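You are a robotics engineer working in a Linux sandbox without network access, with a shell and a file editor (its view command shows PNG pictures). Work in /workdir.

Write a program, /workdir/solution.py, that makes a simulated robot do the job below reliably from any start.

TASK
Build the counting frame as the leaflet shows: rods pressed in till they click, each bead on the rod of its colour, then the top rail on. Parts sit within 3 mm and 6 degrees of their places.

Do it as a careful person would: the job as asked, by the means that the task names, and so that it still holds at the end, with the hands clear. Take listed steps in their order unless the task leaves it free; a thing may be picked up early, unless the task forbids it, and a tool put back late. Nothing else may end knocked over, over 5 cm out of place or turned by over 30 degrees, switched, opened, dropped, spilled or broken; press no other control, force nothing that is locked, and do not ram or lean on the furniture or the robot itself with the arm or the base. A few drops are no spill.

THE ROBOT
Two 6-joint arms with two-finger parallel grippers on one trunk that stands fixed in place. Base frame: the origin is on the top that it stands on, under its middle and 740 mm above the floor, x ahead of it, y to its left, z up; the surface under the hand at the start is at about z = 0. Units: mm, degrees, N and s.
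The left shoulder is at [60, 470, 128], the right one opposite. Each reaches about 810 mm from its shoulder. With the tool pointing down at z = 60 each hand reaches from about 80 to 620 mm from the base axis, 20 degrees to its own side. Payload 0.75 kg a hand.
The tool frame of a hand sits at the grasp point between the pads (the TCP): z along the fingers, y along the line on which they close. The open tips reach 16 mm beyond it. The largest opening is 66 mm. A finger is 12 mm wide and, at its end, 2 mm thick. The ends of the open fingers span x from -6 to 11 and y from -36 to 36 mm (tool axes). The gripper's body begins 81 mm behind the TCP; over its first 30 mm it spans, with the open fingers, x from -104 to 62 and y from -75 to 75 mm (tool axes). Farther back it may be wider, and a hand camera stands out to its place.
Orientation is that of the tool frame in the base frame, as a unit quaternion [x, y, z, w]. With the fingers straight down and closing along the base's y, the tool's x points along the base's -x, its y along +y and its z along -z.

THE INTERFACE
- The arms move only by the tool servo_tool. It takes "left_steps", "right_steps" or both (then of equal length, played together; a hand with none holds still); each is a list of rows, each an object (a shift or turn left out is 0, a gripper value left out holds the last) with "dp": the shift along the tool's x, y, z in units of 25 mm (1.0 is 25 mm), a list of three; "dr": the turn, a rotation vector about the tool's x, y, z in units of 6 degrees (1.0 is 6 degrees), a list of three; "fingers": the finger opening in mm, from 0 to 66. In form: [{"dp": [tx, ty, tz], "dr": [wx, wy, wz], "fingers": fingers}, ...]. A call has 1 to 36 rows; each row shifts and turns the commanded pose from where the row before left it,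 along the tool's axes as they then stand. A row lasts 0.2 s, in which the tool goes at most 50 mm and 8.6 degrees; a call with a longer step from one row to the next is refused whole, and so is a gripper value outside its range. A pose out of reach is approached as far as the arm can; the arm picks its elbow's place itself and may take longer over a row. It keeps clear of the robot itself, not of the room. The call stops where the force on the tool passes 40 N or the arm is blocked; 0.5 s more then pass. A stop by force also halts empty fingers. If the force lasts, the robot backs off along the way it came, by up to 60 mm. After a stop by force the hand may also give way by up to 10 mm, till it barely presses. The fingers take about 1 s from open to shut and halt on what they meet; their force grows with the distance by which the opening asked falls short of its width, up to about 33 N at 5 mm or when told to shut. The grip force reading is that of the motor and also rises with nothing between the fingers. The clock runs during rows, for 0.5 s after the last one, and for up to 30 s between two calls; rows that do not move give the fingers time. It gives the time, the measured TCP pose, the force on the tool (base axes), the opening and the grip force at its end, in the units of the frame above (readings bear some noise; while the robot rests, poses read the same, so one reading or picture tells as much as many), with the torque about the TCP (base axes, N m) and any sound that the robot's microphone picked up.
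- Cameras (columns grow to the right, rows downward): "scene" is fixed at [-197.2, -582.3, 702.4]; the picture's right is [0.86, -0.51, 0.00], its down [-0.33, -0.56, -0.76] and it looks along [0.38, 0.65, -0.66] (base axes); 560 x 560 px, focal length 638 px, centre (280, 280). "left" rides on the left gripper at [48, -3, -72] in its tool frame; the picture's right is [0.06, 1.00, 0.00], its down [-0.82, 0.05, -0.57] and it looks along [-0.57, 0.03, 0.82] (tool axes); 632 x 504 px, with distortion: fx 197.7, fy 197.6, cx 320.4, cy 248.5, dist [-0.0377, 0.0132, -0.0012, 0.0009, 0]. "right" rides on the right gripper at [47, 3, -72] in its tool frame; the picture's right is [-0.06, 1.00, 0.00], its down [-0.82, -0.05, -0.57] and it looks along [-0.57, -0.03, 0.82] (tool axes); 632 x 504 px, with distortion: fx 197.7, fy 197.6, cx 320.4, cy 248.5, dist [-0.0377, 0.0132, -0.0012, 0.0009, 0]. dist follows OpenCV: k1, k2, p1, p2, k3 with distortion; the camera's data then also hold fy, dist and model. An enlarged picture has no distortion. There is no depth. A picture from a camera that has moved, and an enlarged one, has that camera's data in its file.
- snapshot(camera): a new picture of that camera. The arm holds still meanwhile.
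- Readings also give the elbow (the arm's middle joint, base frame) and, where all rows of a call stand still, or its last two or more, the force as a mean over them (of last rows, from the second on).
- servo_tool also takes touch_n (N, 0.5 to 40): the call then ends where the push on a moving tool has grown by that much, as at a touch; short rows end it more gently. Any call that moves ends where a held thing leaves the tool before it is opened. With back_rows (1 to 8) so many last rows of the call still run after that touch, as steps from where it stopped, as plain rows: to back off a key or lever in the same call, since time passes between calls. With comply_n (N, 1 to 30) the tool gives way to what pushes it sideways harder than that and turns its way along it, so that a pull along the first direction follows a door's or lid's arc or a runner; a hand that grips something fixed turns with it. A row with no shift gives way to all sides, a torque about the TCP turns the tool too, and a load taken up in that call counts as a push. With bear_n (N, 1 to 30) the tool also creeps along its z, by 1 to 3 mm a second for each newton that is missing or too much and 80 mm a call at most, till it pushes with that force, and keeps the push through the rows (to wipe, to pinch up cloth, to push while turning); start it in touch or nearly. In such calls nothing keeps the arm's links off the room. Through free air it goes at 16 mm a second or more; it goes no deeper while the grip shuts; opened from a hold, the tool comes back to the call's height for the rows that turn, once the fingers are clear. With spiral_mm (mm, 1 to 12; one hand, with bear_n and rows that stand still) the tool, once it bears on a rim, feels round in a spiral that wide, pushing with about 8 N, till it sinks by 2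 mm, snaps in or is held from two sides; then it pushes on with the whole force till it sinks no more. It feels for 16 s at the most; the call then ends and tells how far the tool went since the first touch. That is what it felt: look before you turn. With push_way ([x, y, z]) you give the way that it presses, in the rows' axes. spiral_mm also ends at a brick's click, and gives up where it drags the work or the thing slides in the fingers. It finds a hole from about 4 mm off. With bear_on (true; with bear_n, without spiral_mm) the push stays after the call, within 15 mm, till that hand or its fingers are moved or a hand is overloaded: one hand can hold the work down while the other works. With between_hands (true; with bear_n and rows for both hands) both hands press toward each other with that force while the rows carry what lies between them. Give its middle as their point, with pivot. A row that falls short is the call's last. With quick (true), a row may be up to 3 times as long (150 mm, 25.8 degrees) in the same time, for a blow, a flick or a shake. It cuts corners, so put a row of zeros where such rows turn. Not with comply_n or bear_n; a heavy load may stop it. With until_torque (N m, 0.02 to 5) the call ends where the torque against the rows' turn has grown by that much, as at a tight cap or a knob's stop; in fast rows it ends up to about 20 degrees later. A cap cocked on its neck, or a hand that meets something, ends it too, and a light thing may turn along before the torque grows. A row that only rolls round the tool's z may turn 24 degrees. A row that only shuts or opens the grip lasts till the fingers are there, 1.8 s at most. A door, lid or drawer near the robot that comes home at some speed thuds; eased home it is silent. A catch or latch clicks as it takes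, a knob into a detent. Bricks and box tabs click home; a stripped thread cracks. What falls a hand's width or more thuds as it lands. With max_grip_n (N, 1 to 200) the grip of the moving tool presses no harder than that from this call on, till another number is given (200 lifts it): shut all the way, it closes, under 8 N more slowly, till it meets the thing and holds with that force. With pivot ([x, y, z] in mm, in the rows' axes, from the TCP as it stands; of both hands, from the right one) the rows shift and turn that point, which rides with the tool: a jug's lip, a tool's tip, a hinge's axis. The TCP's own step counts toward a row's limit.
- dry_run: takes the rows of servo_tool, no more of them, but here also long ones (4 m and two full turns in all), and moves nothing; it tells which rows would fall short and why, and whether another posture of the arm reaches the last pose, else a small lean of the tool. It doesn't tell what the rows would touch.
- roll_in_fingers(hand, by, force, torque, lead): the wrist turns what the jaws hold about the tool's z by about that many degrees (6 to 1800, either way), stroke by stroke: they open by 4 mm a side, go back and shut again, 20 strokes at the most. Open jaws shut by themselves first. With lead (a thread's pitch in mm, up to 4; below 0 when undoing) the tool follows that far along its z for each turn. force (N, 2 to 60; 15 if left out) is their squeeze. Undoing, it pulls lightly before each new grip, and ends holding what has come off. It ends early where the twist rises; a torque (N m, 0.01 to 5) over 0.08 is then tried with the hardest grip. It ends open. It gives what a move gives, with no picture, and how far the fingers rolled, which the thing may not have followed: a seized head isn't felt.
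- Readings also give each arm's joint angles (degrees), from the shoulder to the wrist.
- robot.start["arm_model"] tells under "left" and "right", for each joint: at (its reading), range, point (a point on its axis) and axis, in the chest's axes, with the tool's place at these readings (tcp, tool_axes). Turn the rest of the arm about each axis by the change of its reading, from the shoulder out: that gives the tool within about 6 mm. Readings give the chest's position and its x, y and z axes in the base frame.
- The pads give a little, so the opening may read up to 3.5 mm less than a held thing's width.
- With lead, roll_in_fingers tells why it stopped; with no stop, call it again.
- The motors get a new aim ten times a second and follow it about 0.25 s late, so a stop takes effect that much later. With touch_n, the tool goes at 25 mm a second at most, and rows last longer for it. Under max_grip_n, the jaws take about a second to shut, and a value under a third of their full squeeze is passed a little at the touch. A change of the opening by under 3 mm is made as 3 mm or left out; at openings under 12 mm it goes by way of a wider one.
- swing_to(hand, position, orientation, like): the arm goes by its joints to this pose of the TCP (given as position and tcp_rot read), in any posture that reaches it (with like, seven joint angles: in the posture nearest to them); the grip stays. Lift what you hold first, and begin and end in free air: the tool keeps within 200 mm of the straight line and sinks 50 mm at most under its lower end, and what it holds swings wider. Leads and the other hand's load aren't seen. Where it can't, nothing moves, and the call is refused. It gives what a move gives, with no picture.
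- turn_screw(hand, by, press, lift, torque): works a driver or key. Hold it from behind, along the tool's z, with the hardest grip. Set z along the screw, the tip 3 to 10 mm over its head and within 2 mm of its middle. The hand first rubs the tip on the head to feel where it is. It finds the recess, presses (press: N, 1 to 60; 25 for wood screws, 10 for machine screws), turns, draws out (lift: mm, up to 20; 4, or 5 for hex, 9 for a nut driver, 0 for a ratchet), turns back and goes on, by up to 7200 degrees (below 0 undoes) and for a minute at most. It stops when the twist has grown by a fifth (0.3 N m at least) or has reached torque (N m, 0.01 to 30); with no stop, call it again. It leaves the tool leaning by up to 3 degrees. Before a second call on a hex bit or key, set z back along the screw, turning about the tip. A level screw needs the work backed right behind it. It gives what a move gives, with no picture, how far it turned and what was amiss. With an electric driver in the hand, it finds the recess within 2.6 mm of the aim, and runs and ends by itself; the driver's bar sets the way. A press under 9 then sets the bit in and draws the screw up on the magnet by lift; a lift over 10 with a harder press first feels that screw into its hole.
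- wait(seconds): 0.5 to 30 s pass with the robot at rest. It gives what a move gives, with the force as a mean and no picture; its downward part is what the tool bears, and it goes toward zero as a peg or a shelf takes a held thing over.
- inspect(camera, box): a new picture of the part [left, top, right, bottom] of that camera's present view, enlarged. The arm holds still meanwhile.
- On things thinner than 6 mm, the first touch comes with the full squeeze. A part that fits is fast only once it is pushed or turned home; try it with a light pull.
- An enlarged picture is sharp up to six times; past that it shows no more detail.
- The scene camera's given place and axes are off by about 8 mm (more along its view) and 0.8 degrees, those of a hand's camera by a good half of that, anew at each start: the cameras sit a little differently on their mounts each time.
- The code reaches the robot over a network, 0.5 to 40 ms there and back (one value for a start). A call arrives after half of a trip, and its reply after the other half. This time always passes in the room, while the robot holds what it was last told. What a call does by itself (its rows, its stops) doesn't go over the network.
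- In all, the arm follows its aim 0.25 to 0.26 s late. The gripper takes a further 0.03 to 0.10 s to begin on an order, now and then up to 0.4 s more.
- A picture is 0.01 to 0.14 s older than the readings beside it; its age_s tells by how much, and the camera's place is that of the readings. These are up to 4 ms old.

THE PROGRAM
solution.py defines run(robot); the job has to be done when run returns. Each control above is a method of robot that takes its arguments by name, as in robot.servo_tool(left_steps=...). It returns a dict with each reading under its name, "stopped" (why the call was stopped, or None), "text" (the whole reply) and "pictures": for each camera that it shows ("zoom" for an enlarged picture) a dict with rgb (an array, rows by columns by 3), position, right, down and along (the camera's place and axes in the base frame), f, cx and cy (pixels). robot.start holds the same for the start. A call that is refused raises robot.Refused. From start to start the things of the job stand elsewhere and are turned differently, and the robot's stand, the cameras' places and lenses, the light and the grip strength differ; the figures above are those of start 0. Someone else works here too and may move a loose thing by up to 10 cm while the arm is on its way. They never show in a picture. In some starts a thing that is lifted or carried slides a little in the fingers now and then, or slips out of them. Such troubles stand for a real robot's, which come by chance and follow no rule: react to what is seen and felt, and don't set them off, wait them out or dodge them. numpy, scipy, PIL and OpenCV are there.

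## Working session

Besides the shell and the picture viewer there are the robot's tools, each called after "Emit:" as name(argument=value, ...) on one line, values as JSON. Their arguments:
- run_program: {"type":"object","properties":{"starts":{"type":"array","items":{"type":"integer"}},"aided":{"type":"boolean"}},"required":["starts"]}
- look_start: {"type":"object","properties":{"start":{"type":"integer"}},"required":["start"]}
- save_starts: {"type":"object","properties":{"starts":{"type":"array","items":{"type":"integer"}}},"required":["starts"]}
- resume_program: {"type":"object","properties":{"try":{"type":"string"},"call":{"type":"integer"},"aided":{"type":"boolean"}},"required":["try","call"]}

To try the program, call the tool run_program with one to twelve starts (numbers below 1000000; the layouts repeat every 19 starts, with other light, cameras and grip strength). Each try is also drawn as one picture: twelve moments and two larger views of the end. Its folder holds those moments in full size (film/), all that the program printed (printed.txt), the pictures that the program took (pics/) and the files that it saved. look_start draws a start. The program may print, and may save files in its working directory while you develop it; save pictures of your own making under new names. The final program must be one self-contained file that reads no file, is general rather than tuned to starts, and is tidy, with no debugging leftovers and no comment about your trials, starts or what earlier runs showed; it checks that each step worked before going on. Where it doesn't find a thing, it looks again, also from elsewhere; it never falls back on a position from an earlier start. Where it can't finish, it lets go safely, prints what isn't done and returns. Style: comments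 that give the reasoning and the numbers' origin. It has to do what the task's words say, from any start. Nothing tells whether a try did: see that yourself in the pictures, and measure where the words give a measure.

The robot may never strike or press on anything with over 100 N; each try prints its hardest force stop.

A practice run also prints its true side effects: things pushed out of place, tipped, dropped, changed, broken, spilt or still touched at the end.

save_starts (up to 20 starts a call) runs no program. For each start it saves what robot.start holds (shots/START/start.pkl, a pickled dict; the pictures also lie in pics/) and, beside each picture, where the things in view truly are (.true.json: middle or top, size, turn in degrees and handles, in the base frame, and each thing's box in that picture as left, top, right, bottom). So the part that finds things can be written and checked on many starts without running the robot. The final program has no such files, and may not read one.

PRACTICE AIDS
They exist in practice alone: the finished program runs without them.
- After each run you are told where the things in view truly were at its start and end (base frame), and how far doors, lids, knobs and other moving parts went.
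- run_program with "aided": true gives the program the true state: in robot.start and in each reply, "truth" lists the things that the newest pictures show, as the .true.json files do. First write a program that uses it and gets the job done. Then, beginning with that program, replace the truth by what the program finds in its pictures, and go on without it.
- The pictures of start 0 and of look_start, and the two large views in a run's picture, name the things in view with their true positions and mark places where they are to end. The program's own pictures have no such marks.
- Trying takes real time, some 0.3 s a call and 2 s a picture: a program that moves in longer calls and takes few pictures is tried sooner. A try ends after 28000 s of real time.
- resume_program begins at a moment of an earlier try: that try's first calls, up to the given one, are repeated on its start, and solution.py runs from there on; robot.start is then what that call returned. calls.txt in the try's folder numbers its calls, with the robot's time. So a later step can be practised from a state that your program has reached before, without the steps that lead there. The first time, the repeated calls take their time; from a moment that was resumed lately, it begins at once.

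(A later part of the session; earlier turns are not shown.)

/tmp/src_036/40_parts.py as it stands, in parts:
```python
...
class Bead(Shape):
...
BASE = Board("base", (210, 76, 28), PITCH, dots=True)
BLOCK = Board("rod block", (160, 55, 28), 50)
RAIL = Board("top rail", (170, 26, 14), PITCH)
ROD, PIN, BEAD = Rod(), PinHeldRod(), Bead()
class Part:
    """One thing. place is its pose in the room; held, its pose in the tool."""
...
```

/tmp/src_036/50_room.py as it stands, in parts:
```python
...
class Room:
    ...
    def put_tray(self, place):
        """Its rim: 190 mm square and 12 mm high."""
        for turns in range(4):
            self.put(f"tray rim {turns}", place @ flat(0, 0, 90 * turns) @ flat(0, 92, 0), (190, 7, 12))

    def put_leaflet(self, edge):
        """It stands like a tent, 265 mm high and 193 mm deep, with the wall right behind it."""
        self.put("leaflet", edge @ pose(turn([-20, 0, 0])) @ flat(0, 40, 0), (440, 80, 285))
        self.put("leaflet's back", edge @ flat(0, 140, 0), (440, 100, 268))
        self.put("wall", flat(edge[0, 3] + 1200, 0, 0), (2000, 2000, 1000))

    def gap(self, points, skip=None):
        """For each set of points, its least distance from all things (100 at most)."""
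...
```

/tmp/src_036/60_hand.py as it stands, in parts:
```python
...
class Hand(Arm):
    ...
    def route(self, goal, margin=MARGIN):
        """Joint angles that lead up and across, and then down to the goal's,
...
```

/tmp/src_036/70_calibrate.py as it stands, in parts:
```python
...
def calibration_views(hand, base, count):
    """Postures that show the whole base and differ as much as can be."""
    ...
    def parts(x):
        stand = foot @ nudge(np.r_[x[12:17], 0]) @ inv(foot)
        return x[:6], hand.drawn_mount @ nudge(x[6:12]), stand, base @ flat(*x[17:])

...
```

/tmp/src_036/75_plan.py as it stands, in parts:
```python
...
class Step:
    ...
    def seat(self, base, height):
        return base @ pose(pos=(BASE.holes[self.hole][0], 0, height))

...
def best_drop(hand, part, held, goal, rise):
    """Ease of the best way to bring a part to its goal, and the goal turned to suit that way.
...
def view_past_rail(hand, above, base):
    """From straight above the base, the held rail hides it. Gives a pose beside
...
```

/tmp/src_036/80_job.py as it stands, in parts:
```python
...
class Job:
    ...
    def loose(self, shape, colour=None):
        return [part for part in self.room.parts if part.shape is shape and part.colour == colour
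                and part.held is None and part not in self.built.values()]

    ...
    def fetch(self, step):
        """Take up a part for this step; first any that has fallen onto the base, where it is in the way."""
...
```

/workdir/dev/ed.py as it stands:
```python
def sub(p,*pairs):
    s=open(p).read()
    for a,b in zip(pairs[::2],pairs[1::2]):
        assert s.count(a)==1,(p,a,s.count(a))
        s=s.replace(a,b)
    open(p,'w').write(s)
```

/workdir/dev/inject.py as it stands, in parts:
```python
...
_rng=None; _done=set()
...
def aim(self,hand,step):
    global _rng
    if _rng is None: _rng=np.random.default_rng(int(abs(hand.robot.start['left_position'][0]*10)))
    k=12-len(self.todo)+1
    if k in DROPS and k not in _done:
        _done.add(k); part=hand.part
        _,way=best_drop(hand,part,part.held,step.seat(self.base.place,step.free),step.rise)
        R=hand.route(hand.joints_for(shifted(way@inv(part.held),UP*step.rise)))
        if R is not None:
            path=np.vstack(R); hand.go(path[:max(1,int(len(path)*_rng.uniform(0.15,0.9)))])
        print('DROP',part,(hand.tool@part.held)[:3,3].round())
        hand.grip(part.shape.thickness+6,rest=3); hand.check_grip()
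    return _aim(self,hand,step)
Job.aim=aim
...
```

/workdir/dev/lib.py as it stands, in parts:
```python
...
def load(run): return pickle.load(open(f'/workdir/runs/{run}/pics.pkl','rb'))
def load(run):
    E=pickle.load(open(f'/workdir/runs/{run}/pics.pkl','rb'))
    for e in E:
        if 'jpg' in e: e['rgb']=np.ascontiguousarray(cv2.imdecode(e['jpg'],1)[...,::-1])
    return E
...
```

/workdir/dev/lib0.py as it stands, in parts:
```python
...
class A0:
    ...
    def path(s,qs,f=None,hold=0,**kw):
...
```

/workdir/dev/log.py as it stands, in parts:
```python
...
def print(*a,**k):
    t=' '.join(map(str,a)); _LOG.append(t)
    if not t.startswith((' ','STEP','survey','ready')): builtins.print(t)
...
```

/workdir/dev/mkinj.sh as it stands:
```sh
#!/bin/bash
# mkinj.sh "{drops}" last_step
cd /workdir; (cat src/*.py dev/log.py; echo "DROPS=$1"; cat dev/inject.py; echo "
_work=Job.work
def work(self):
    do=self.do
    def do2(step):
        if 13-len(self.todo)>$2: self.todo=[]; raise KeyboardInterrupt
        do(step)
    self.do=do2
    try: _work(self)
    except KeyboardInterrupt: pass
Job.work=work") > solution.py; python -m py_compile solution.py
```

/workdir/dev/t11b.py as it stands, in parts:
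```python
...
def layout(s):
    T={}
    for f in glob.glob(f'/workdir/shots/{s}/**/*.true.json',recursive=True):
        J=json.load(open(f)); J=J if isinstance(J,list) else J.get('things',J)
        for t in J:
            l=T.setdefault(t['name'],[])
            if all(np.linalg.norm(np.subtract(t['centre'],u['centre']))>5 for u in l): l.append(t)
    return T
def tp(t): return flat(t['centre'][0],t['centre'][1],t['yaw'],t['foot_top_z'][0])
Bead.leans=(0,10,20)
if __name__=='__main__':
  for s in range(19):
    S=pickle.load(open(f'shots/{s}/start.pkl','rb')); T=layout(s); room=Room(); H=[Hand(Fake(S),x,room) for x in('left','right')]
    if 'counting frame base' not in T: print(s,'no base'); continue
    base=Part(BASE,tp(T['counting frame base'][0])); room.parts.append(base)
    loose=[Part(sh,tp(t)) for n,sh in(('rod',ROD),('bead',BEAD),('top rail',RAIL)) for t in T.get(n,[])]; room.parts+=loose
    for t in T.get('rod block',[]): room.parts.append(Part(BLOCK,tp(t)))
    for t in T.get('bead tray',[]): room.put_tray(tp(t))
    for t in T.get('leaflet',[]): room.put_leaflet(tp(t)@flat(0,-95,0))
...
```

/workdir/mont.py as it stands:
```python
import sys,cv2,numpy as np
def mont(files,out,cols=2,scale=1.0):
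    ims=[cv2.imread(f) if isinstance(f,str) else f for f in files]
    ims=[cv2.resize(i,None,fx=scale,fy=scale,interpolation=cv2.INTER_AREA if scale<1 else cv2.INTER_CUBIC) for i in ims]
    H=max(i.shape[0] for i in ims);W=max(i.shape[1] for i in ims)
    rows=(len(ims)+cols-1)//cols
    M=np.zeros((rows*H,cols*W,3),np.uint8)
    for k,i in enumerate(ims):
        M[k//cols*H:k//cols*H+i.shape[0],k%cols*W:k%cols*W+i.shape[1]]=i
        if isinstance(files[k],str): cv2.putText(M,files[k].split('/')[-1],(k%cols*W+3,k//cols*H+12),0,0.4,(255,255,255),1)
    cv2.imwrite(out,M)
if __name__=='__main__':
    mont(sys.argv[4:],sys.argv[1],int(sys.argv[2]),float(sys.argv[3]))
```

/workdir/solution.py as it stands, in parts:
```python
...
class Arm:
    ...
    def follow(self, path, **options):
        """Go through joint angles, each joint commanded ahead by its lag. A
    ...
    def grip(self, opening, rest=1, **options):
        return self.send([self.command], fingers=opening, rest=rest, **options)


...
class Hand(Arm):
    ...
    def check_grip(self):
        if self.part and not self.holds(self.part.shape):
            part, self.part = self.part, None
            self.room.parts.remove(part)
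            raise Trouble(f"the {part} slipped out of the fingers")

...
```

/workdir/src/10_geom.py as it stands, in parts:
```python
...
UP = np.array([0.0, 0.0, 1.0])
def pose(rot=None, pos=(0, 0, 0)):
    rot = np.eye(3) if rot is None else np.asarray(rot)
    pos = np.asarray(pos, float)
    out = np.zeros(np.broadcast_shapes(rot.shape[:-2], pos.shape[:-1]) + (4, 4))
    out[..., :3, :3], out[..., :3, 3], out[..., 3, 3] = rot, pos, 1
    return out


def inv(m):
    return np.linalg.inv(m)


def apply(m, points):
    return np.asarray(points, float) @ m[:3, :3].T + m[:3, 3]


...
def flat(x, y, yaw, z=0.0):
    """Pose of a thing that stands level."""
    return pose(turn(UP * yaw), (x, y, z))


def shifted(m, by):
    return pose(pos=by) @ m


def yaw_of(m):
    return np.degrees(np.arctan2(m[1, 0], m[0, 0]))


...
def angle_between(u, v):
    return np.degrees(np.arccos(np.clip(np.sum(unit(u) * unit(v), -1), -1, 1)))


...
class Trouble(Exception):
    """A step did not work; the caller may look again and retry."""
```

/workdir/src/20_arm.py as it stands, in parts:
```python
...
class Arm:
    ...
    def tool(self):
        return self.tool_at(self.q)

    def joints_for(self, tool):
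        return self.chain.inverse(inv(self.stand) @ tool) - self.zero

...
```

```bash
cd /workdir && export PYTHONPATH=dev:$PYTHONPATH && nproc && cat > dev/t48.py <<'E'
from lib import *
import json,time,os
from multiprocessing import Pool
from t11b import layout,tp
Bead.leans=(0,10,20,30)
import t11b
class R:
    Refused=KeyError
    def __init__(s,start): s.start=start
    def dry_run(s,**k): return {'text':'ok'}
def jit(p,rng,d,a): return flat(*(p[:2,3]+rng.uniform(-d,d,2)),yaw_of(p)+rng.uniform(-a,a))
def cloud(p,size): 
    return apply(p,np.stack(np.meshgrid(np.linspace(-.5,.5,15)*size[0],np.linspace(-.5,.5,9)*size[1],[3]),-1).reshape(-1,3))
LAY={s:layout(s) for s in range(19)}
def make(seed):
    rng=np.random.default_rng(seed); s=seed%19; T=LAY[s]
    S=pickle.load(open(f'shots/{s}/start.pkl','rb'))
    for _ in range(2000):
        job=Job(R(S)); room=job.room
        if 'leaflet' in T: room.put_leaflet(tp(T['leaflet'][0])@flat(0,-95,0))
        else: room.put_leaflet(flat(620,0,-90))
        def g(n,alt): return tp(T[n][0]) if n in T else alt
        if 'rod' not in T: return None
        rods=np.array([t['centre'] for t in T['rod']]); d=rods[-1]-rods[0]
        blk=g('rod block',flat(*rods.mean(0)[:2],np.degrees(np.arctan2(d[1],d[0]))))
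        tr=g('bead tray',flat(*np.mean([t['centre'] for t in T['bead']],0)[:2],T['bead'][0]['yaw']))
        for _ in range(300):
            room.parts=[]; [room.boxes.pop(f'tray rim {k}',None) for k in range(4)]
            tray=jit(tr,rng,30,25)
            if room.gap(cloud(tray,(190,190))[None])[0]<5: continue
            room.put_tray(tray); ok=True
            for sh,p in((BLOCK,jit(blk,rng,40,25)),(BASE,jit(tp(T['counting frame base'][0]),rng,40,180)),(RAIL,jit(tp(T['top rail'][0]),rng,60,180))):
                if room.gap(cloud(p,sh.size)[None])[0]<(8 if sh is RAIL else 25) or np.abs(apply(inv(tray),p[:3,3])[:2]).max()<95: ok=False;break
                room.parts.append(Part(sh,p))
            if ok: break
        else: return None
        break
    job.base=room.parts[1]
    room.parts+=[Part(ROD,pose(pos=h-UP*21)) for h in apply(room.parts[0].place,BLOCK.holes)]
    cols=rng.permutation(['red']*3+['blue']*2+['yellow']*4)
    room.parts+=[Part(BEAD,tray@flat(x+rng.uniform(-4,4),y+rng.uniform(-4,4),0,4),str(c)) for (x,y),c in zip(product((-56,0,56),repeat=2),cols)]
    return job
def put(h,tool): h.q=h.joints_for(tool)
def go(h,tool):
    if h.route(h.joints_for(tool)) is None: raise Trouble('no way '+str(tool[:3,3].round()))
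    put(h,tool)
def trial(seed):
    job=make(seed)
    if job is None: return seed,'skip'
    for h in job.hands: put(h,h.parking)
    def call_on(hand):
        for o in job.hands:
            if o is not hand and np.linalg.norm(o.tool[:3,3]-o.parking[:3,3])>50: go(o,o.parking)
    job.call_on=call_on; out=[]
    def pick(hand,part,way,held):
        call_on(hand); hand.width=part.shape.opening; go(hand,shifted(way@inv(held),UP*part.shape.clear))
        hand.part,part.held,hand.width=part,held,part.shape.thickness
        t=way@inv(held); put(hand,max([shifted(t,UP*r) for r in(30,13)],key=lambda tool:min(3,hand.gap(hand.joints_for(tool))[0])))
    def drop(hand,spot,rise):
        part=hand.part; sc,way=best_drop(hand,part,part.held,spot,rise)
        if sc==-np.inf: raise Trouble('drop')
        above=shifted(way@inv(part.held),UP*rise)
        if part.shape is RAIL and spot[2,3]>50:
            v=view_past_rail(hand,above,job.base.place); go(hand,v); put(hand,above)
        else: go(hand,above)
        hand.part,part.held,part.place,hand.width=None,None,way,part.shape.opening
        return part
    job.pick=pick; job.lay_aside=lambda h,spot:(out.append('>'),drop(h,spot,h.part.shape.clear))
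    try:
        for h in job.hands:
            n=len(calibration_views(h,job.base.place,8))
            if n<8: out.append(f'cal{n}')
        for st in job.todo:
            h=job.fetch(st); out.append(h.side[0]+f'{angle_between(h.part.held[:3,2],-UP)/10:.0f}')
            part=drop(h,st.seat(job.base.place,st.free),st.rise); part.place=st.seat(job.base.place,st.ends); job.built[st]=part
        for h in job.hands: go(h,h.parking)
    except Trouble as e:
        return seed,'FAIL '+' '.join(out)+f' | {st}: {e} | '+str([(str(p),p.place[:2,3].round().tolist(),round(yaw_of(p.place))) for p in job.room.parts if isinstance(p.shape,Board) or p in job.loose(*st.kind)])
    return seed,'ok '+' '.join(out)
if __name__=='__main__':
    with Pool(int(os.environ.get('J',4))) as P:
        for r in P.imap(trial,range(int(sys.argv[1]),int(sys.argv[2]))): print(*r,flush=True)
E
OMP_NUM_THREADS=1 OPENBLAS_NUM_THREADS=1 timeout 560 python dev/t48.py 0 38 2>&1 | cut -c1-330
```

```text
2
0 ok l0 l0 l0 r0 r0 r1 r0 r0 l3 r3 r3 r2 l0
1 ok l0 l0 l0 l2 r3 r3 r1 r1 r0 r0 r1 r1 l0
2 ok l0 l1 l3 r2 r3 r2 r1 r1 r0 r0 r1 r1 l1
3 ok l0 l0 l0 r0 r0 r0 r0 r0 r1 r1 r1 r1 l0
4 ok l0 l0 l0 r0 r0 r1 r1 r1 l3 l3 r3 r2 l0
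5 ok l0 l0 l1 r0 r0 r1 r0 r0 r0 r0 r1 r1 l0
6 ok l0 l0 l0 l1 l3 > l1 r1 r1 r0 r0 r1 r1 l4
7 ok l0 l0 l0 l3 r3 > l3 r1 l1 r0 r0 r1 r1 l0
8 ok l0 l0 l0 r1 r1 r1 r0 r0 r0 r0 r1 r1 l0
9 ok l0 l0 l0 r2 r2 r2 r3 r3 r3 r3 r3 r3 l0
10 ok l0 l0 l0 r1 r1 r1 r3 r3 l1 l3 l1 > l1 l0
11 ok l0 l0 l0 l0 l1 r1 r3 r3 l2 l3 r2 r2 l4
12 ok l0 l0 l0 l0 l2 l2 l0 l0 l0 l0 l2 l2 l0
13 ok l0 l0 l2 r2 r2 r1 r1 r1 r0 r0 r1 r1 l0
14 ok l0 l0 l0 r0 r2 r3 r0 r0 r1 r1 r1 r1 l0
15 ok l0 l0 l0 r3 r3 r3 r1 r1 r0 r0 r1 r1 l0
16 ok l0 l0 l0 r3 r3 r3 l1 > l0 l2 l2 > l1 > l1 l0
17 ok l0 l0 l1 r0 r0 r1 r0 r0 r0 r0 r1 r3 l0
18 ok l0 l0 l0 l2 l2 l1 l1 l3 r0 r0 r1 r1 > l1
19 ok l0 l0 l0 l2 r3 r3 r1 r1 r0 r0 r1 r1 l0
20 ok l0 l0 l0 r0 r0 r1 r0 r0 r1 r1 r1 r1 l0
21 ok l2 l1 l1 r3 r3 r3 r1 r1 r0 r0 r1 r1 l2
22 ok l0 l0 l0 r3 r3 r3 r1 r1 r0 r0 r1 r1 l0
23 ok l0 l0 l0 r1 r1 r1 r0 r0 r0 r0 r1 r2 l0
24 ok l0 l0 l2 r0 r0 r1 r0 r0 r0 r0 r1 r1 l0
25 ok l0 l0 l0 l3 l3 r3 r1 r1 r0 r0 r1 r1 l4
26 ok l0 l0 l0 l1 l3 > l2 l3 r3 l1 r2 r2 r2 l0
27 ok l0 l0 l0 r1 r1 r1 r0 r3 r0 r0 r1 r1 l0
28 ok l0 l0 l0 r0 r1 r1 r0 r0 r0 r0 r1 r1 l0
29 ok l0 l0 l0 r0 r0 r1 r1 r1 l2 r3 r3 r3 > l0
30 ok l0 l0 l0 l1 l1 r1 r0 r0 r1 r1 r1 r1 l0
31 ok l0 l0 l0 l1 l3 > l3 l3 r3 r1 r1 r1 l1 l0
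32 ok l0 l0 l1 l3 l3 > l1 r3 r3 r1 r1 r1 r1 l0
33 ok l0 l0 l0 r0 r0 r1 r0 r0 r1 r1 r2 r3 l0
34 ok l0 l0 l0 r3 r3 r3 r1 r1 r0 r0 r1 r1 l0
35 ok l0 l0 l0 l1 l2 > l3 > l3 > l3 l3 l1 l3 > l3 l0
36 ok l0 l0 l0 r0 r0 r1 r0 r0 r0 r0 r1 r1 l0
37 ok l0 l0 l0 l1 l2 r2 r1 r1 r0 r0 r1 r1 l0
```

```bash
cd /workdir && export PYTHONPATH=dev:$PYTHONPATH && (J=2 OMP_NUM_THREADS=1 OPENBLAS_NUM_THREADS=1 timeout 2400 python dev/t48.py 38 228 > /tmp/t48.out 2>&1; grep -c ok /tmp/t48.out; grep -v " ok " /tmp/t48.out | cut -c1-420; grep cal /tmp/t48.out)
```

```text
Still running in the background as job /tmp/bash_jobs.1000/c07e0e19984f (pid 10150).
```

```bash
cat /tmp/bash_jobs.1000/c07e0e19984f/stdout; wc -l /tmp/t48.out
```

```text
190
190 /tmp/t48.out
```

```bash
cd /workdir && export PYTHONPATH=dev:$PYTHONPATH && python - <<'E'
from ed import sub
sub('dev/inject.py','''            path=np.vstack(R); hand.go(path[:max(1,int(len(path)*_rng.uniform(0.15,0.9)))])
        print('DROP',part,(hand.tool@part.held)[:3,3].round())
        hand.grip(part.shape.thickness+6,rest=3); hand.check_grip()
''','''            path=np.vstack(R); n=max(1,int(len(path)*_rng.uniform(0.3,0.85))); hand.go(path[:n])
            print('DROP',part,(hand.tool@part.held)[:3,3].round())
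            if len(path)>n: hand.follow(path[n:n+4],fingers=part.shape.thickness+5)
        hand.grip(part.shape.thickness+6,rest=3); hand.check_grip()
''')
E
dev/mkinj.sh "{12}" 12 && cat >> solution.py <<'E'
_ls=leaflet_steps
def leaflet_steps():
    s=_ls(); return s[:3]+s[-1:]
E
python -m py_compile solution.py && echo ok
```

```text
ok
```

Emit:
run_program(starts=[0,1,3,5,7,8,9,13,14,15,17,18])

```text
start 0: the program ran to its end; ended at 371 s after 392 calls; force stops 0; side effects: none; picture: runs/039_start0/film.png
truly, at the start (base frame, mm): counting frame base middle [137.0, 50.0, 14.0], turned 110.0 degrees; top rail middle [-34.0, 193.0, 7.0], turned 153.0 degrees; bead middle [190.0, -144.0, 12.0], turned -104.0 degrees; bead middle [173.0, -197.0, 12.0], turned -104.0 degrees; bead middle [161.0, -251.0, 12.0], turned -104.0 degrees; bead middle [242.0, -154.0, 12.0], turned -104.0 degrees; bead middle [235.0, -210.0, 12.0], turned -104.0 degrees; bead middle [215.0, -268.0, 12.0], turned -104.0 degrees; bead middle [304.0, -170.0, 12.0], turned -104.0 degrees; bead middle [289.0, -228.0, 12.0], turned -104.0 degrees; bead middle [273.0, -281.0, 12.0], turned -104.0 degrees; rod middle [286.0, 268.0, 69.0], turned -90.0 degrees; rod middle [286.0, 218.0, 69.0], turned -90.0 degrees; rod middle [287.0, 168.0, 69.0], turned -90.0 degrees; leaflet middle [470.0, 106.0, 133.0], turned -91.0 degrees; bead tray middle [231.0, -212.0, 6.0], turned -104.0 degrees
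truly, at the end (base frame, mm): counting frame base middle [137.0, 50.0, 14.0], turned 110.0 degrees; top rail middle [137.0, 50.0, 123.0], turned 110.0 degrees; bead middle [190.0, -144.0, 12.0], turned -104.0 degrees; bead middle [173.0, -197.0, 12.0], turned -104.0 degrees; bead middle [161.0, -251.0, 12.0], turned -104.0 degrees; bead middle [242.0, -154.0, 12.0], turned -104.0 degrees; bead middle [235.0, -210.0, 12.0], turned -104.0 degrees; bead middle [215.0, -268.0, 12.0], turned -104.0 degrees; bead middle [304.0, -170.0, 12.0], turned -104.0 degrees; bead middle [289.0, -228.0, 12.0], turned -104.0 degrees; bead middle [273.0, -281.0, 12.0], turned -104.0 degrees; rod middle [116.0, 109.0, 70.0], turned -128.0 degrees; rod middle [137.0, 50.0, 70.0], turned -99.0 degrees; rod middle [159.0, -8.0, 70.0], turned -98.0 degrees; rod block middle [285.0, 220.0, 14.0], turned -90.0 degrees; bead tray middle [231.0, -212.0, 6.0], turned -104.0 degrees
DROP top rail [215. 110. 226.]
Looking again: the top rail slipped out of the fingers.
The counting frame is built.

start 1: the program ran to its end; ended at 526 s after 506 calls; force stops 0; side effects: none; picture: runs/039_start1/film.png
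truly, at the start (base frame, mm): counting frame base middle [257.0, 55.0, 14.0], turned 99.0 degrees; top rail middle [238.0, 320.0, 7.0], turned 40.0 degrees; bead middle [250.0, -138.0, 12.0], turned -94.0 degrees; bead middle [243.0, -193.0, 12.0], turned -94.0 degrees; bead middle [240.0, -249.0, 12.0], turned -94.0 degrees; bead middle [304.0, -139.0, 12.0], turned -94.0 degrees; bead middle [305.0, -195.0, 12.0], turned -94.0 degrees; bead middle [297.0, -256.0, 12.0], turned -94.0 degrees; bead middle [367.0, -143.0, 12.0], turned -94.0 degrees; bead middle [362.0, -204.0, 12.0], turned -94.0 degrees; bead middle [356.0, -259.0, 12.0], turned -94.0 degrees; rod middle [386.0, 223.0, 69.0], turned -103.0 degrees; rod middle [375.0, 175.0, 69.0], turned -103.0 degrees; rod middle [363.0, 126.0, 69.0], turned -103.0 degrees; rod block middle [375.0, 175.0, 14.0], turned -103.0 degrees; bead tray middle [302.0, -197.0, 6.0], turned -94.0 degrees
truly, at the end (base frame, mm): counting frame base middle [258.0, 53.0, 14.0], turned 99.0 degrees; top rail middle [258.0, 54.0, 123.0], turned -81.0 degrees; bead middle [250.0, -138.0, 12.0], turned -94.0 degrees; bead middle [243.0, -193.0, 12.0], turned -94.0 degrees; bead middle [240.0, -249.0, 12.0], turned -94.0 degrees; bead middle [304.0, -139.0, 12.0], turned -94.0 degrees; bead middle [305.0, -195.0, 12.0], turned -94.0 degrees; bead middle [297.0, -256.0, 12.0], turned -94.0 degrees; bead middle [367.0, -143.0, 12.0], turned -94.0 degrees; bead middle [362.0, -204.0, 12.0], turned -94.0 degrees; bead middle [356.0, -259.0, 12.0], turned -94.0 degrees; rod middle [248.0, 114.0, 70.0], turned -125.0 degrees; rod middle [258.0, 53.0, 70.0], turned -81.0 degrees; rod middle [268.0, -8.0, 70.0], turned -80.0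 degrees; bead tray middle [302.0, -197.0, 6.0], turned -94.0 degrees; rod block middle [374.0, 177.0, 14.0], turned -104.0 degrees
DROP top rail [281. 161. 171.]
Looking again: the top rail slipped out of the fingers.
The counting frame is built.

start 3: the program ran to its end; ended at 337 s after 354 calls; force stops 0; side effects: none; picture: runs/039_start3/film.png
truly, at the start (base frame, mm): counting frame base middle [227.0, 34.0, 14.0], turned -3.0 degrees; top rail middle [115.0, 267.0, 7.0], turned 68.0 degrees; bead middle [205.0, -182.0, 12.0], turned -129.0 degrees; bead middle [167.0, -224.0, 12.0], turned -129.0 degrees; bead middle [133.0, -268.0, 12.0], turned -129.0 degrees; bead middle [248.0, -214.0, 12.0], turned -129.0 degrees; bead middle [218.0, -261.0, 12.0], turned -129.0 degrees; bead middle [176.0, -306.0, 12.0], turned -129.0 degrees; bead middle [298.0, -254.0, 12.0], turned -129.0 degrees; bead middle [259.0, -301.0, 12.0], turned -129.0 degrees; bead middle [223.0, -342.0, 12.0], turned -129.0 degrees; rod middle [246.0, 288.0, 69.0], turned -81.0 degrees; rod middle [254.0, 238.0, 69.0], turned -81.0 degrees; rod middle [261.0, 189.0, 69.0], turned -81.0 degrees; leaflet middle [495.0, -69.0, 133.0], turned -95.0 degrees; rod block middle [254.0, 238.0, 14.0], turned -81.0 degrees
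truly, at the end (base frame, mm): counting frame base middle [227.0, 33.0, 14.0], turned -3.0 degrees; top rail middle [227.0, 33.0, 123.0], turned 177.0 degrees; bead middle [205.0, -182.0, 12.0], turned -129.0 degrees; bead middle [167.0, -224.0, 12.0], turned -129.0 degrees; bead middle [133.0, -268.0, 12.0], turned -129.0 degrees; bead middle [248.0, -214.0, 12.0], turned -129.0 degrees; bead middle [218.0, -261.0, 12.0], turned -129.0 degrees; bead middle [176.0, -306.0, 12.0], turned -129.0 degrees; bead middle [298.0, -254.0, 12.0], turned -129.0 degrees; bead middle [259.0, -301.0, 12.0], turned -129.0 degrees; bead middle [223.0, -342.0, 12.0], turned -129.0 degrees; rod middle [289.0, 30.0, 70.0], turned -130.0 degrees; rod middle [227.0, 33.0, 70.0], turned -114.0 degrees; rod middle [165.0, 37.0, 70.0], turned -100.0 degrees; rod block middle [253.0, 239.0, 14.0], turned -81.0 degrees; bead tray middle [214.0, -261.0, 6.0], turned -129.0 degrees
DROP top rail [149. 166. 179.]
Looking again: the top rail slipped out of the fingers.
The counting frame is built.

start 5: the program ran to its end; ended at 1278 s after 1023 calls; force stops 0; side effects: none; picture: runs/039_start5/film.png
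truly, at the start (base frame, mm): counting frame base middle [244.0, 7.0, 14.0], turned -163.0 degrees; top rail middle [316.0, 139.0, 7.0], turned -162.0 degrees; bead middle [206.0, -164.0, 12.0], turned -124.0 degrees; bead middle [172.0, -209.0, 12.0], turned -124.0 degrees; bead middle [142.0, -255.0, 12.0], turned -124.0 degrees; bead middle [252.0, -192.0, 12.0], turned -124.0 degrees; bead middle [225.0, -241.0, 12.0], turned -124.0 degrees; bead middle [187.0, -290.0, 12.0], turned -124.0 degrees; bead middle [304.0, -227.0, 12.0], turned -124.0 degrees; bead middle [270.0, -277.0, 12.0], turned -124.0 degrees; bead middle [238.0, -322.0, 12.0], turned -124.0 degrees; rod middle [391.0, 347.0, 69.0], turned -120.0 degrees; rod middle [366.0, 304.0, 69.0], turned -120.0 degrees; rod middle [341.0, 261.0, 69.0], turned -120.0 degrees; bead tray middle [221.0, -242.0, 6.0], turned -124.0 degrees; leaflet middle [617.0, 59.0, 133.0], turned -88.0 degrees
truly, at the end (base frame, mm): counting frame base middle [244.0, 7.0, 14.0], turned -164.0 degrees; top rail middle [281.0, 57.0, 35.0], turned -163.0 degrees; bead middle [206.0, -164.0, 12.0], turned -124.0 degrees; bead middle [172.0, -209.0, 12.0], turned -124.0 degrees; bead middle [142.0, -255.0, 12.0], turned -124.0 degrees; bead middle [252.0, -192.0, 12.0], turned -124.0 degrees; bead middle [225.0, -241.0, 12.0], turned -124.0 degrees; bead middle [187.0, -290.0, 12.0], turned -124.0 degrees; bead middle [304.0, -227.0, 12.0], turned -124.0 degrees; bead middle [270.0, -277.0, 12.0], turned -124.0 degrees; bead middle [238.0, -322.0, 12.0], turned -124.0 degrees; rod middle [244.0, 7.0, 70.0], turned 121.0 degrees; rod middle [184.0, -10.0, 70.0], turned -162.0 degrees; rod middle [304.0, 24.0, 70.0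], turned -72.0 degrees; rod block middle [363.0, 306.0, 14.0], turned -120.0 degrees; bead tray middle [221.0, -242.0, 6.0], turned -124.0 degrees
DROP top rail [293.  63. 156.]
Looking again: the top rail slipped out of the fingers.
Looking again: no top rail is to be found.
Looking again: no top rail is to be found.
Looking again: no top rail is to be found.
Looking again: no top rail is to be found.
Not done: top rail.

start 7: the program ran to its end; ended at 343 s after 363 calls; force stops 0; side effects: none; picture: runs/039_start7/film.png
truly, at the start (base frame, mm): counting frame base middle [161.0, 103.0, 14.0], turned 64.0 degrees; top rail middle [181.0, 345.0, 7.0], turned 51.0 degrees; bead middle [136.0, -168.0, 12.0], turned -56.0 degrees; bead middle [164.0, -216.0, 12.0], turned -56.0 degrees; bead middle [196.0, -262.0, 12.0], turned -56.0 degrees; bead middle [179.0, -136.0, 12.0], turned -56.0 degrees; bead middle [214.0, -179.0, 12.0], turned -56.0 degrees; bead middle [245.0, -233.0, 12.0], turned -56.0 degrees; bead middle [231.0, -101.0, 12.0], turned -56.0 degrees; bead middle [265.0, -151.0, 12.0], turned -56.0 degrees; bead middle [294.0, -198.0, 12.0], turned -56.0 degrees; rod middle [332.0, 268.0, 69.0], turned -97.0 degrees; rod middle [325.0, 218.0, 69.0], turned -97.0 degrees; rod middle [319.0, 168.0, 69.0], turned -97.0 degrees; leaflet middle [528.0, 69.0, 133.0], turned -89.0 degrees; rod block middle [325.0, 218.0, 14.0], turned -97.0 degrees
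truly, at the end (base frame, mm): counting frame base middle [161.0, 103.0, 14.0], turned 63.0 degrees; top rail middle [161.0, 103.0, 123.0], turned -117.0 degrees; bead middle [136.0, -168.0, 12.0], turned -56.0 degrees; bead middle [164.0, -216.0, 12.0], turned -56.0 degrees; bead middle [196.0, -262.0, 12.0], turned -56.0 degrees; bead middle [179.0, -136.0, 12.0], turned -56.0 degrees; bead middle [214.0, -179.0, 12.0], turned -56.0 degrees; bead middle [245.0, -233.0, 12.0], turned -56.0 degrees; bead middle [231.0, -101.0, 12.0], turned -56.0 degrees; bead middle [265.0, -151.0, 12.0], turned -56.0 degrees; bead middle [294.0, -198.0, 12.0], turned -56.0 degrees; rod middle [189.0, 159.0, 70.0], turned -155.0 degrees; rod middle [161.0, 103.0, 70.0], turned -110.0 degrees; rod middle [133.0, 48.0, 70.0], turned -108.0 degrees; rod block middle [322.0, 222.0, 14.0], turned -97.0 degrees; bead tray middle [214.0, -183.0, 6.0], turned -56.0 degrees
DROP top rail [196. 291. 165.]
Looking again: the top rail slipped out of the fingers.
The counting frame is built.

start 8: the program ran to its end; ended at 352 s after 352 calls; force stops 0; side effects: none; picture: runs/039_start8/film.png
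truly, at the start (base frame, mm): counting frame base middle [274.0, 33.0, 14.0], turned -33.0 degrees; top rail middle [106.0, 235.0, 7.0], turned -150.0 degrees; bead middle [94.0, -225.0, 12.0], turned -79.0 degrees; bead middle [102.0, -281.0, 12.0], turned -79.0 degrees; bead middle [114.0, -335.0, 12.0], turned -79.0 degrees; bead middle [146.0, -212.0, 12.0], turned -79.0 degrees; bead middle [163.0, -266.0, 12.0], turned -79.0 degrees; bead middle [170.0, -327.0, 12.0], turned -79.0 degrees; bead middle [209.0, -200.0, 12.0], turned -79.0 degrees; bead middle [220.0, -260.0, 12.0], turned -79.0 degrees; bead middle [228.0, -314.0, 12.0], turned -79.0 degrees; rod middle [351.0, 332.0, 69.0], turned -109.0 degrees; rod middle [335.0, 285.0, 69.0], turned -109.0 degrees; rod middle [319.0, 238.0, 69.0], turned -109.0 degrees; leaflet middle [534.0, -5.0, 133.0], turned -83.0 degrees; rod block middle [335.0, 285.0, 14.0], turned -109.0 degrees
truly, at the end (base frame, mm): counting frame base middle [275.0, 32.0, 14.0], turned -32.0 degrees; top rail middle [275.0, 33.0, 123.0], turned -32.0 degrees; bead middle [94.0, -225.0, 12.0], turned -79.0 degrees; bead middle [102.0, -281.0, 12.0], turned -79.0 degrees; bead middle [114.0, -335.0, 12.0], turned -79.0 degrees; bead middle [146.0, -212.0, 12.0], turned -79.0 degrees; bead middle [163.0, -266.0, 12.0], turned -79.0 degrees; bead middle [170.0, -327.0, 12.0], turned -79.0 degrees; bead middle [209.0, -200.0, 12.0], turned -79.0 degrees; bead middle [220.0, -260.0, 12.0], turned -79.0 degrees; bead middle [228.0, -314.0, 12.0], turned -79.0 degrees; rod middle [327.0, -1.0, 70.0], turned -141.0 degrees; rod middle [275.0, 32.0, 70.0], turned -79.0 degrees; rod middle [222.0, 66.0, 70.0], turned -78.0 degrees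; rod block middle [332.0, 286.0, 14.0], turned -109.0 degrees; bead tray middle [160.0, -269.0, 6.0], turned -79.0 degrees
DROP top rail [124. 204. 162.]
Looking again: the top rail slipped out of the fingers.
The counting frame is built.

start 9: the program ran to its end; ended at 338 s after 357 calls; force stops 0; side effects: none; picture: runs/039_start9/film.png
truly, at the start (base frame, mm): counting frame base middle [271.0, 66.0, 14.0], turned 169.0 degrees; top rail middle [170.0, -74.0, 7.0], turned -17.0 degrees; bead middle [190.0, -203.0, 12.0], turned -116.0 degrees; bead middle [162.0, -252.0, 12.0], turned -116.0 degrees; bead middle [138.0, -302.0, 12.0], turned -116.0 degrees; bead middle [239.0, -225.0, 12.0], turned -116.0 degrees; bead middle [219.0, -277.0, 12.0], turned -116.0 degrees; bead middle [188.0, -330.0, 12.0], turned -116.0 degrees; bead middle [296.0, -253.0, 12.0], turned -116.0 degrees; bead middle [268.0, -307.0, 12.0], turned -116.0 degrees; bead middle [242.0, -355.0, 12.0], turned -116.0 degrees; rod middle [211.0, 346.0, 69.0], turned -70.0 degrees; rod middle [229.0, 299.0, 69.0], turned -70.0 degrees; rod middle [246.0, 252.0, 69.0], turned -70.0 degrees; leaflet middle [556.0, 34.0, 133.0], turned -91.0 degrees; bead tray middle [215.0, -278.0, 6.0], turned -116.0 degrees
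truly, at the end (base frame, mm): counting frame base middle [273.0, 64.0, 14.0], turned 170.0 degrees; top rail middle [273.0, 64.0, 123.0], turned -10.0 degrees; bead middle [190.0, -203.0, 12.0], turned -116.0 degrees; bead middle [162.0, -252.0, 12.0], turned -116.0 degrees; bead middle [138.0, -302.0, 12.0], turned -116.0 degrees; bead middle [239.0, -225.0, 12.0], turned -116.0 degrees; bead middle [219.0, -277.0, 12.0], turned -116.0 degrees; bead middle [188.0, -330.0, 12.0], turned -116.0 degrees; bead middle [296.0, -253.0, 12.0], turned -116.0 degrees; bead middle [268.0, -307.0, 12.0], turned -116.0 degrees; bead middle [242.0, -355.0, 12.0], turned -116.0 degrees; rod middle [212.0, 75.0, 70.0], turned -80.0 degrees; rod middle [273.0, 64.0, 70.0], turned -66.0 degrees; rod middle [334.0, 53.0, 70.0], turned -105.0 degrees; rod block middle [227.0, 301.0, 14.0], turned -69.0 degrees; bead tray middle [215.0, -278.0, 6.0], turned -116.0 degrees
DROP top rail [165. -27. 150.]
Looking again: the top rail slipped out of the fingers.
The counting frame is built.

start 13: the program ran to its end; ended at 421 s after 454 calls; force stops 0; side effects: none; picture: runs/039_start13/film.png
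truly, at the start (base frame, mm): counting frame base middle [335.0, 45.0, 14.0], turned 167.0 degrees; top rail middle [227.0, 288.0, 7.0], turned 132.0 degrees; bead middle [153.0, -239.0, 12.0], turned -63.0 degrees; bead middle [176.0, -290.0, 12.0], turned -63.0 degrees; bead middle [202.0, -339.0, 12.0], turned -63.0 degrees; bead middle [199.0, -212.0, 12.0], turned -63.0 degrees; bead middle [230.0, -259.0, 12.0], turned -63.0 degrees; bead middle [254.0, -316.0, 12.0], turned -63.0 degrees; bead middle [255.0, -183.0, 12.0], turned -63.0 degrees; bead middle [283.0, -237.0, 12.0], turned -63.0 degrees; bead middle [306.0, -287.0, 12.0], turned -63.0 degrees; rod middle [412.0, 335.0, 69.0], turned -73.0 degrees; rod middle [426.0, 287.0, 69.0], turned -73.0 degrees; rod middle [441.0, 239.0, 69.0], turned -73.0 degrees; leaflet middle [619.0, -71.0, 133.0], turned -87.0 degrees; rod block middle [426.0, 287.0, 14.0], turned -73.0 degrees
truly, at the end (base frame, mm): counting frame base middle [337.0, 43.0, 14.0], turned 167.0 degrees; top rail middle [336.0, 43.0, 123.0], turned 167.0 degrees; bead middle [153.0, -239.0, 12.0], turned -63.0 degrees; bead middle [176.0, -290.0, 12.0], turned -63.0 degrees; bead middle [202.0, -339.0, 12.0], turned -63.0 degrees; bead middle [199.0, -212.0, 12.0], turned -63.0 degrees; bead middle [230.0, -259.0, 12.0], turned -63.0 degrees; bead middle [254.0, -316.0, 12.0], turned -63.0 degrees; bead middle [255.0, -183.0, 12.0], turned -63.0 degrees; bead middle [283.0, -237.0, 12.0], turned -63.0 degrees; bead middle [306.0, -287.0, 12.0], turned -63.0 degrees; rod middle [397.0, 29.0, 70.0], turned -101.0 degrees; rod middle [276.0, 58.0, 70.0], turned -85.0 degrees; rod middle [337.0, 43.0, 70.0], turned -56.0 degrees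; rod block middle [424.0, 288.0, 14.0], turned -73.0 degrees; bead tray middle [228.0, -263.0, 6.0], turned -63.0 degrees
Looking again: the top rail isn't where it was.
DROP top rail [168. 287. 150.]
Looking again: the top rail slipped out of the fingers.
The counting frame is built.

start 14: the program ran to its end; ended at 334 s after 351 calls; force stops 0; side effects: none; picture: runs/039_start14/film.png
truly, at the start (base frame, mm): counting frame base middle [227.0, 32.0, 14.0], turned -82.0 degrees; top rail middle [252.0, 242.0, 7.0], turned 34.0 degrees; bead middle [115.0, -234.0, 12.0], turned -95.0 degrees; bead middle [107.0, -289.0, 12.0], turned -95.0 degrees; bead middle [103.0, -345.0, 12.0], turned -95.0 degrees; bead middle [168.0, -236.0, 12.0], turned -95.0 degrees; bead middle [169.0, -292.0, 12.0], turned -95.0 degrees; bead middle [159.0, -353.0, 12.0], turned -95.0 degrees; bead middle [232.0, -242.0, 12.0], turned -95.0 degrees; bead middle [225.0, -302.0, 12.0], turned -95.0 degrees; bead middle [219.0, -357.0, 12.0], turned -95.0 degrees; rod middle [380.0, 206.0, 69.0], turned -91.0 degrees; rod middle [379.0, 156.0, 69.0], turned -91.0 degrees; rod middle [378.0, 106.0, 69.0], turned -91.0 degrees; rod block middle [379.0, 156.0, 14.0], turned -91.0 degrees; leaflet middle [514.0, -164.0, 133.0], turned -90.0 degrees
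truly, at the end (base frame, mm): counting frame base middle [228.0, 32.0, 14.0], turned -82.0 degrees; top rail middle [228.0, 33.0, 123.0], turned -82.0 degrees; bead middle [115.0, -234.0, 12.0], turned -95.0 degrees; bead middle [107.0, -289.0, 12.0], turned -95.0 degrees; bead middle [103.0, -345.0, 12.0], turned -95.0 degrees; bead middle [168.0, -236.0, 12.0], turned -95.0 degrees; bead middle [169.0, -292.0, 12.0], turned -95.0 degrees; bead middle [159.0, -353.0, 12.0], turned -95.0 degrees; bead middle [232.0, -242.0, 12.0], turned -95.0 degrees; bead middle [225.0, -302.0, 12.0], turned -95.0 degrees; bead middle [219.0, -357.0, 12.0], turned -95.0 degrees; rod middle [228.0, 32.0, 70.0], turned -128.0 degrees; rod middle [219.0, 93.0, 70.0], turned -83.0 degrees; rod middle [236.0, -29.0, 70.0], turned -127.0 degrees; bead tray middle [166.0, -295.0, 6.0], turned -95.0 degrees; rod block middle [378.0, 156.0, 14.0], turned -91.0 degrees
DROP top rail [268. 149. 163.]
Looking again: the top rail slipped out of the fingers.
The counting frame is built.

start 15: the program ran to its end; ended at 349 s after 367 calls; force stops 0; side effects: none; picture: runs/039_start15/film.png
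truly, at the start (base frame, mm): counting frame base middle [288.0, 64.0, 14.0], turned -60.0 degrees; top rail middle [146.0, 291.0, 7.0], turned -77.0 degrees; bead middle [312.0, -187.0, 12.0], turned -69.0 degrees; bead middle [329.0, -241.0, 12.0], turned -69.0 degrees; bead middle [350.0, -292.0, 12.0], turned -69.0 degrees; bead middle [361.0, -166.0, 12.0], turned -69.0 degrees; bead middle [386.0, -216.0, 12.0], turned -69.0 degrees; bead middle [404.0, -275.0, 12.0], turned -69.0 degrees; bead middle [420.0, -143.0, 12.0], turned -69.0 degrees; bead middle [441.0, -200.0, 12.0], turned -69.0 degrees; bead middle [459.0, -252.0, 12.0], turned -69.0 degrees; rod middle [391.0, 353.0, 69.0], turned -80.0 degrees; rod middle [399.0, 304.0, 69.0], turned -80.0 degrees; rod middle [407.0, 255.0, 69.0], turned -80.0 degrees; bead tray middle [384.0, -219.0, 6.0], turned -69.0 degrees; leaflet middle [584.0, 168.0, 133.0], turned -88.0 degrees
truly, at the end (base frame, mm): counting frame base middle [290.0, 61.0, 14.0], turned -60.0 degrees; top rail middle [290.0, 61.0, 123.0], turned -60.0 degrees; bead middle [312.0, -187.0, 12.0], turned -69.0 degrees; bead middle [329.0, -241.0, 12.0], turned -69.0 degrees; bead middle [350.0, -292.0, 12.0], turned -69.0 degrees; bead middle [361.0, -166.0, 12.0], turned -69.0 degrees; bead middle [386.0, -216.0, 12.0], turned -69.0 degrees; bead middle [404.0, -275.0, 12.0], turned -69.0 degrees; bead middle [420.0, -143.0, 12.0], turned -69.0 degrees; bead middle [441.0, -200.0, 12.0], turned -69.0 degrees; bead middle [459.0, -252.0, 12.0], turned -69.0 degrees; rod middle [321.0, 7.0, 70.0], turned -125.0 degrees; rod middle [290.0, 61.0, 70.0], turned -80.0 degrees; rod middle [259.0, 114.0, 70.0], turned -80.0 degrees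; rod block middle [396.0, 306.0, 14.0], turned -80.0 degrees; bead tray middle [384.0, -219.0, 6.0], turned -69.0 degrees
DROP top rail [160. 248.  78.]
Looking again: the top rail slipped out of the fingers.
The counting frame is built.

start 17: the program ran to its end; ended at 393 s after 408 calls; force stops 0; side effects: none; picture: runs/039_start17/film.png
truly, at the start (base frame, mm): counting frame base middle [252.0, -12.0, 14.0], turned -128.0 degrees; top rail middle [126.0, 239.0, 7.0], turned 73.0 degrees; bead middle [129.0, -199.0, 12.0], turned -99.0 degrees; bead middle [118.0, -254.0, 12.0], turned -99.0 degrees; bead middle [110.0, -309.0, 12.0], turned -99.0 degrees; bead middle [182.0, -205.0, 12.0], turned -99.0 degrees; bead middle [180.0, -261.0, 12.0], turned -99.0 degrees; bead middle [166.0, -321.0, 12.0], turned -99.0 degrees; bead middle [245.0, -215.0, 12.0], turned -99.0 degrees; bead middle [235.0, -274.0, 12.0], turned -99.0 degrees; bead middle [225.0, -329.0, 12.0], turned -99.0 degrees; rod middle [332.0, 253.0, 69.0], turned -50.0 degrees; rod middle [365.0, 215.0, 69.0], turned -50.0 degrees; rod middle [397.0, 177.0, 69.0], turned -50.0 degrees; rod block middle [365.0, 215.0, 14.0], turned -50.0 degrees; leaflet middle [592.0, 75.0, 133.0], turned -98.0 degrees
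truly, at the end (base frame, mm): counting frame base middle [252.0, -12.0, 14.0], turned -128.0 degrees; top rail middle [253.0, -11.0, 123.0], turned 52.0 degrees; bead middle [129.0, -199.0, 12.0], turned -99.0 degrees; bead middle [118.0, -254.0, 12.0], turned -99.0 degrees; bead middle [110.0, -309.0, 12.0], turned -99.0 degrees; bead middle [182.0, -205.0, 12.0], turned -99.0 degrees; bead middle [180.0, -261.0, 12.0], turned -99.0 degrees; bead middle [166.0, -321.0, 12.0], turned -99.0 degrees; bead middle [245.0, -215.0, 12.0], turned -99.0 degrees; bead middle [235.0, -274.0, 12.0], turned -99.0 degrees; bead middle [225.0, -329.0, 12.0], turned -99.0 degrees; rod middle [214.0, -61.0, 70.0], turned -59.0 degrees; rod middle [252.0, -12.0, 70.0], turned -114.0 degrees; rod middle [290.0, 37.0, 70.0], turned -73.0 degrees; bead tray middle [176.0, -263.0, 6.0], turned -99.0 degrees; rod block middle [364.0, 216.0, 14.0], turned -50.0 degrees
DROP top rail [124. 236. 149.]
Looking again: the top rail slipped out of the fingers.
Looking again: the top rail slipped out of the fingers.
The counting frame is built.

start 18: the program ran to its end; ended at 493 s after 497 calls; force stops 0; side effects: none; picture: runs/039_start18/film.png
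truly, at the start (base frame, mm): counting frame base middle [269.0, 71.0, 14.0], turned -63.0 degrees; top rail middle [106.0, 89.0, 7.0], turned -115.0 degrees; bead middle [152.0, -134.0, 12.0], turned -84.0 degrees; bead middle [154.0, -190.0, 12.0], turned -84.0 degrees; bead middle [160.0, -245.0, 12.0], turned -84.0 degrees; bead middle [205.0, -126.0, 12.0], turned -84.0 degrees; bead middle [216.0, -181.0, 12.0], turned -84.0 degrees; bead middle [217.0, -243.0, 12.0], turned -84.0 degrees; bead middle [268.0, -120.0, 12.0], turned -84.0 degrees; bead middle [273.0, -181.0, 12.0], turned -84.0 degrees; bead middle [277.0, -235.0, 12.0], turned -84.0 degrees; rod middle [334.0, 353.0, 69.0], turned -58.0 degrees; rod middle [361.0, 311.0, 69.0], turned -58.0 degrees; rod middle [388.0, 269.0, 69.0], turned -58.0 degrees; bead tray middle [213.0, -184.0, 6.0], turned -84.0 degrees; leaflet middle [554.0, -6.0, 133.0], turned -94.0 degrees
truly, at the end (base frame, mm): counting frame base middle [270.0, 72.0, 14.0], turned -63.0 degrees; top rail middle [270.0, 72.0, 123.0], turned 117.0 degrees; bead middle [152.0, -134.0, 12.0], turned -84.0 degrees; bead middle [154.0, -190.0, 12.0], turned -84.0 degrees; bead middle [160.0, -245.0, 12.0], turned -84.0 degrees; bead middle [205.0, -126.0, 12.0], turned -84.0 degrees; bead middle [216.0, -181.0, 12.0], turned -84.0 degrees; bead middle [217.0, -243.0, 12.0], turned -84.0 degrees; bead middle [268.0, -120.0, 12.0], turned -84.0 degrees; bead middle [273.0, -181.0, 12.0], turned -84.0 degrees; bead middle [277.0, -235.0, 12.0], turned -84.0 degrees; rod middle [298.0, 16.0, 70.0], turned -93.0 degrees; rod middle [270.0, 72.0, 70.0], turned -76.0 degrees; rod middle [242.0, 127.0, 70.0], turned -75.0 degrees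; rod block middle [358.0, 313.0, 14.0], turned -58.0 degrees; bead tray middle [213.0, -184.0, 6.0], turned -84.0 degrees
DROP top rail [231.  70. 156.]
Looking again: the top rail slipped out of the fingers.
Looking again: the top rail isn't where it was.
The counting frame is built.
```

```bash
cd /workdir && export PYTHONPATH=dev:$PYTHONPATH && grep -A22 "DROP" runs/039_start5/log.txt | cut -c1-200; python - <<'E'
from lib import *
E=load('039_start5'); print([(i,e['tag'],e['side'][0]) for i,e in enumerate(E)][42:66])
E
cat dev/mm.py | head -20
```

```text
DROP top rail [293.  63. 156.]
   !! send ['do', 'mount', 'thread', 'follow'] True None ['heard: thud'] t 260.8 [255.18  13.09 173.9 ]
Looking again: the top rail slipped out of the fingers.
   [58] locate base: n 1 d [0.18 0.96 0.  ] 0.08
   [62] locate top rail: NONE
   seat top rail False
   [63] askew top rail [323.  59.  72.] [ 0.64  0.57 -0.52] None
   [64] askew top rail [323.  59.  72.] [ 0.64  0.57 -0.52] None
   [65] askew top rail [323.  59.  72.] [ 0.64  0.57 -0.52] None
   [66] askew top rail [556. -36.  60.] [-0.14  0.98 -0.15] None
   [67] askew top rail [556. -36.  60.] [-0.14  0.98 -0.15] None
   [68] askew top rail [556. -36.  60.] [-0.14  0.98 -0.15] None
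   [69] askew top rail [536.   1.  81.] [ 0.48  0.75 -0.46] None
   [70] askew top rail [536.   1.  81.] [ 0.48  0.75 -0.46] None
   [71] askew top rail [536.   1.  81.] [ 0.48  0.75 -0.46] None
   [72] askew top rail [537.  30.  82.] [ 0.37 -0.76 -0.54] None
   [73] askew top rail [537.  30.  82.] [ 0.37 -0.76 -0.54] None
   [74] askew top rail [537.  30.  82.] [ 0.37 -0.76 -0.54] None
survey: [('base', [257.0, 12.0, 0.0]), ('rod block', [372.0, 312.0, 0.0]), ('red bead', [255.0, -317.0, 4.0]), ('red bead', [187.0, -205.0, 4.0]), ('red bead', [267.0, -186.0, 4.0]), ('blue bead', [32
STEP top rail t 502.2
Looking again: no top rail is to be found.
   [89] locate base: n 1 d [0.04 0.31 0.  ] 0.07
   [93] locate top rail: NONE
[(42, 'take', 'l'), (43, 'take/sight', 'l'), (44, 'survey', 'l'), (45, 'survey', 'l'), (46, 'survey', 'l'), (47, 'survey', 'r'), (48, 'survey', 'r'), (49, 'survey', 'r'), (50, 'survey', 'l'), (51, 'survey', 'l'), (52, 'survey', 'l'), (53, 'survey', 'l'), (54, 'survey', 'r'), (55, 'survey', 'r'), (56, 'survey', 'r'), (57, 'survey', 'r'), (58, 'survey/look_at_seat/locate_base/sight', 'r'), (59, 'survey/look_at_seat/sight', 'r'), (60, 'survey/look_at_seat/sight', 'r'), (61, 'survey/look_at_seat/sight', 'r'), (62, 'survey/look_at_seat/sight', 'r'), (63, 'survey', 'l'), (64, 'survey', 'r'), (65, 'survey', 'r')]
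# montage of pictures from several runs: mm.py cols scale run:i,j run:k ...
from lib import *
ims=[]
for a in sys.argv[3:]:
    run,idx=a.split(':'); P=load(run)
    for i in idx.split(','):
        e=P[int(i)]; im=np.ascontiguousarray(e['rgb'][...,::-1])
        if 'fit' in e:
            class F: pose=e['fit']
            sh=SH[e['shape']]; draw(im,topic(e),F,sh.held_outline if e.get('held') else sh.outline)
        cv2.putText(im,f"{run[4:]} {i} {e['tag']}",(5,20),0,0.7,(255,255,255),2); ims.append(im)
mont(ims,'/workdir/v/a.png',int(sys.argv[1]),float(sys.argv[2]))
```

```bash
cd /workdir && export PYTHONPATH=dev:$PYTHONPATH && python dev/mm.py 3 0.65 039_start5:44,45,51,59,63,64
```

```text
(no output)
```

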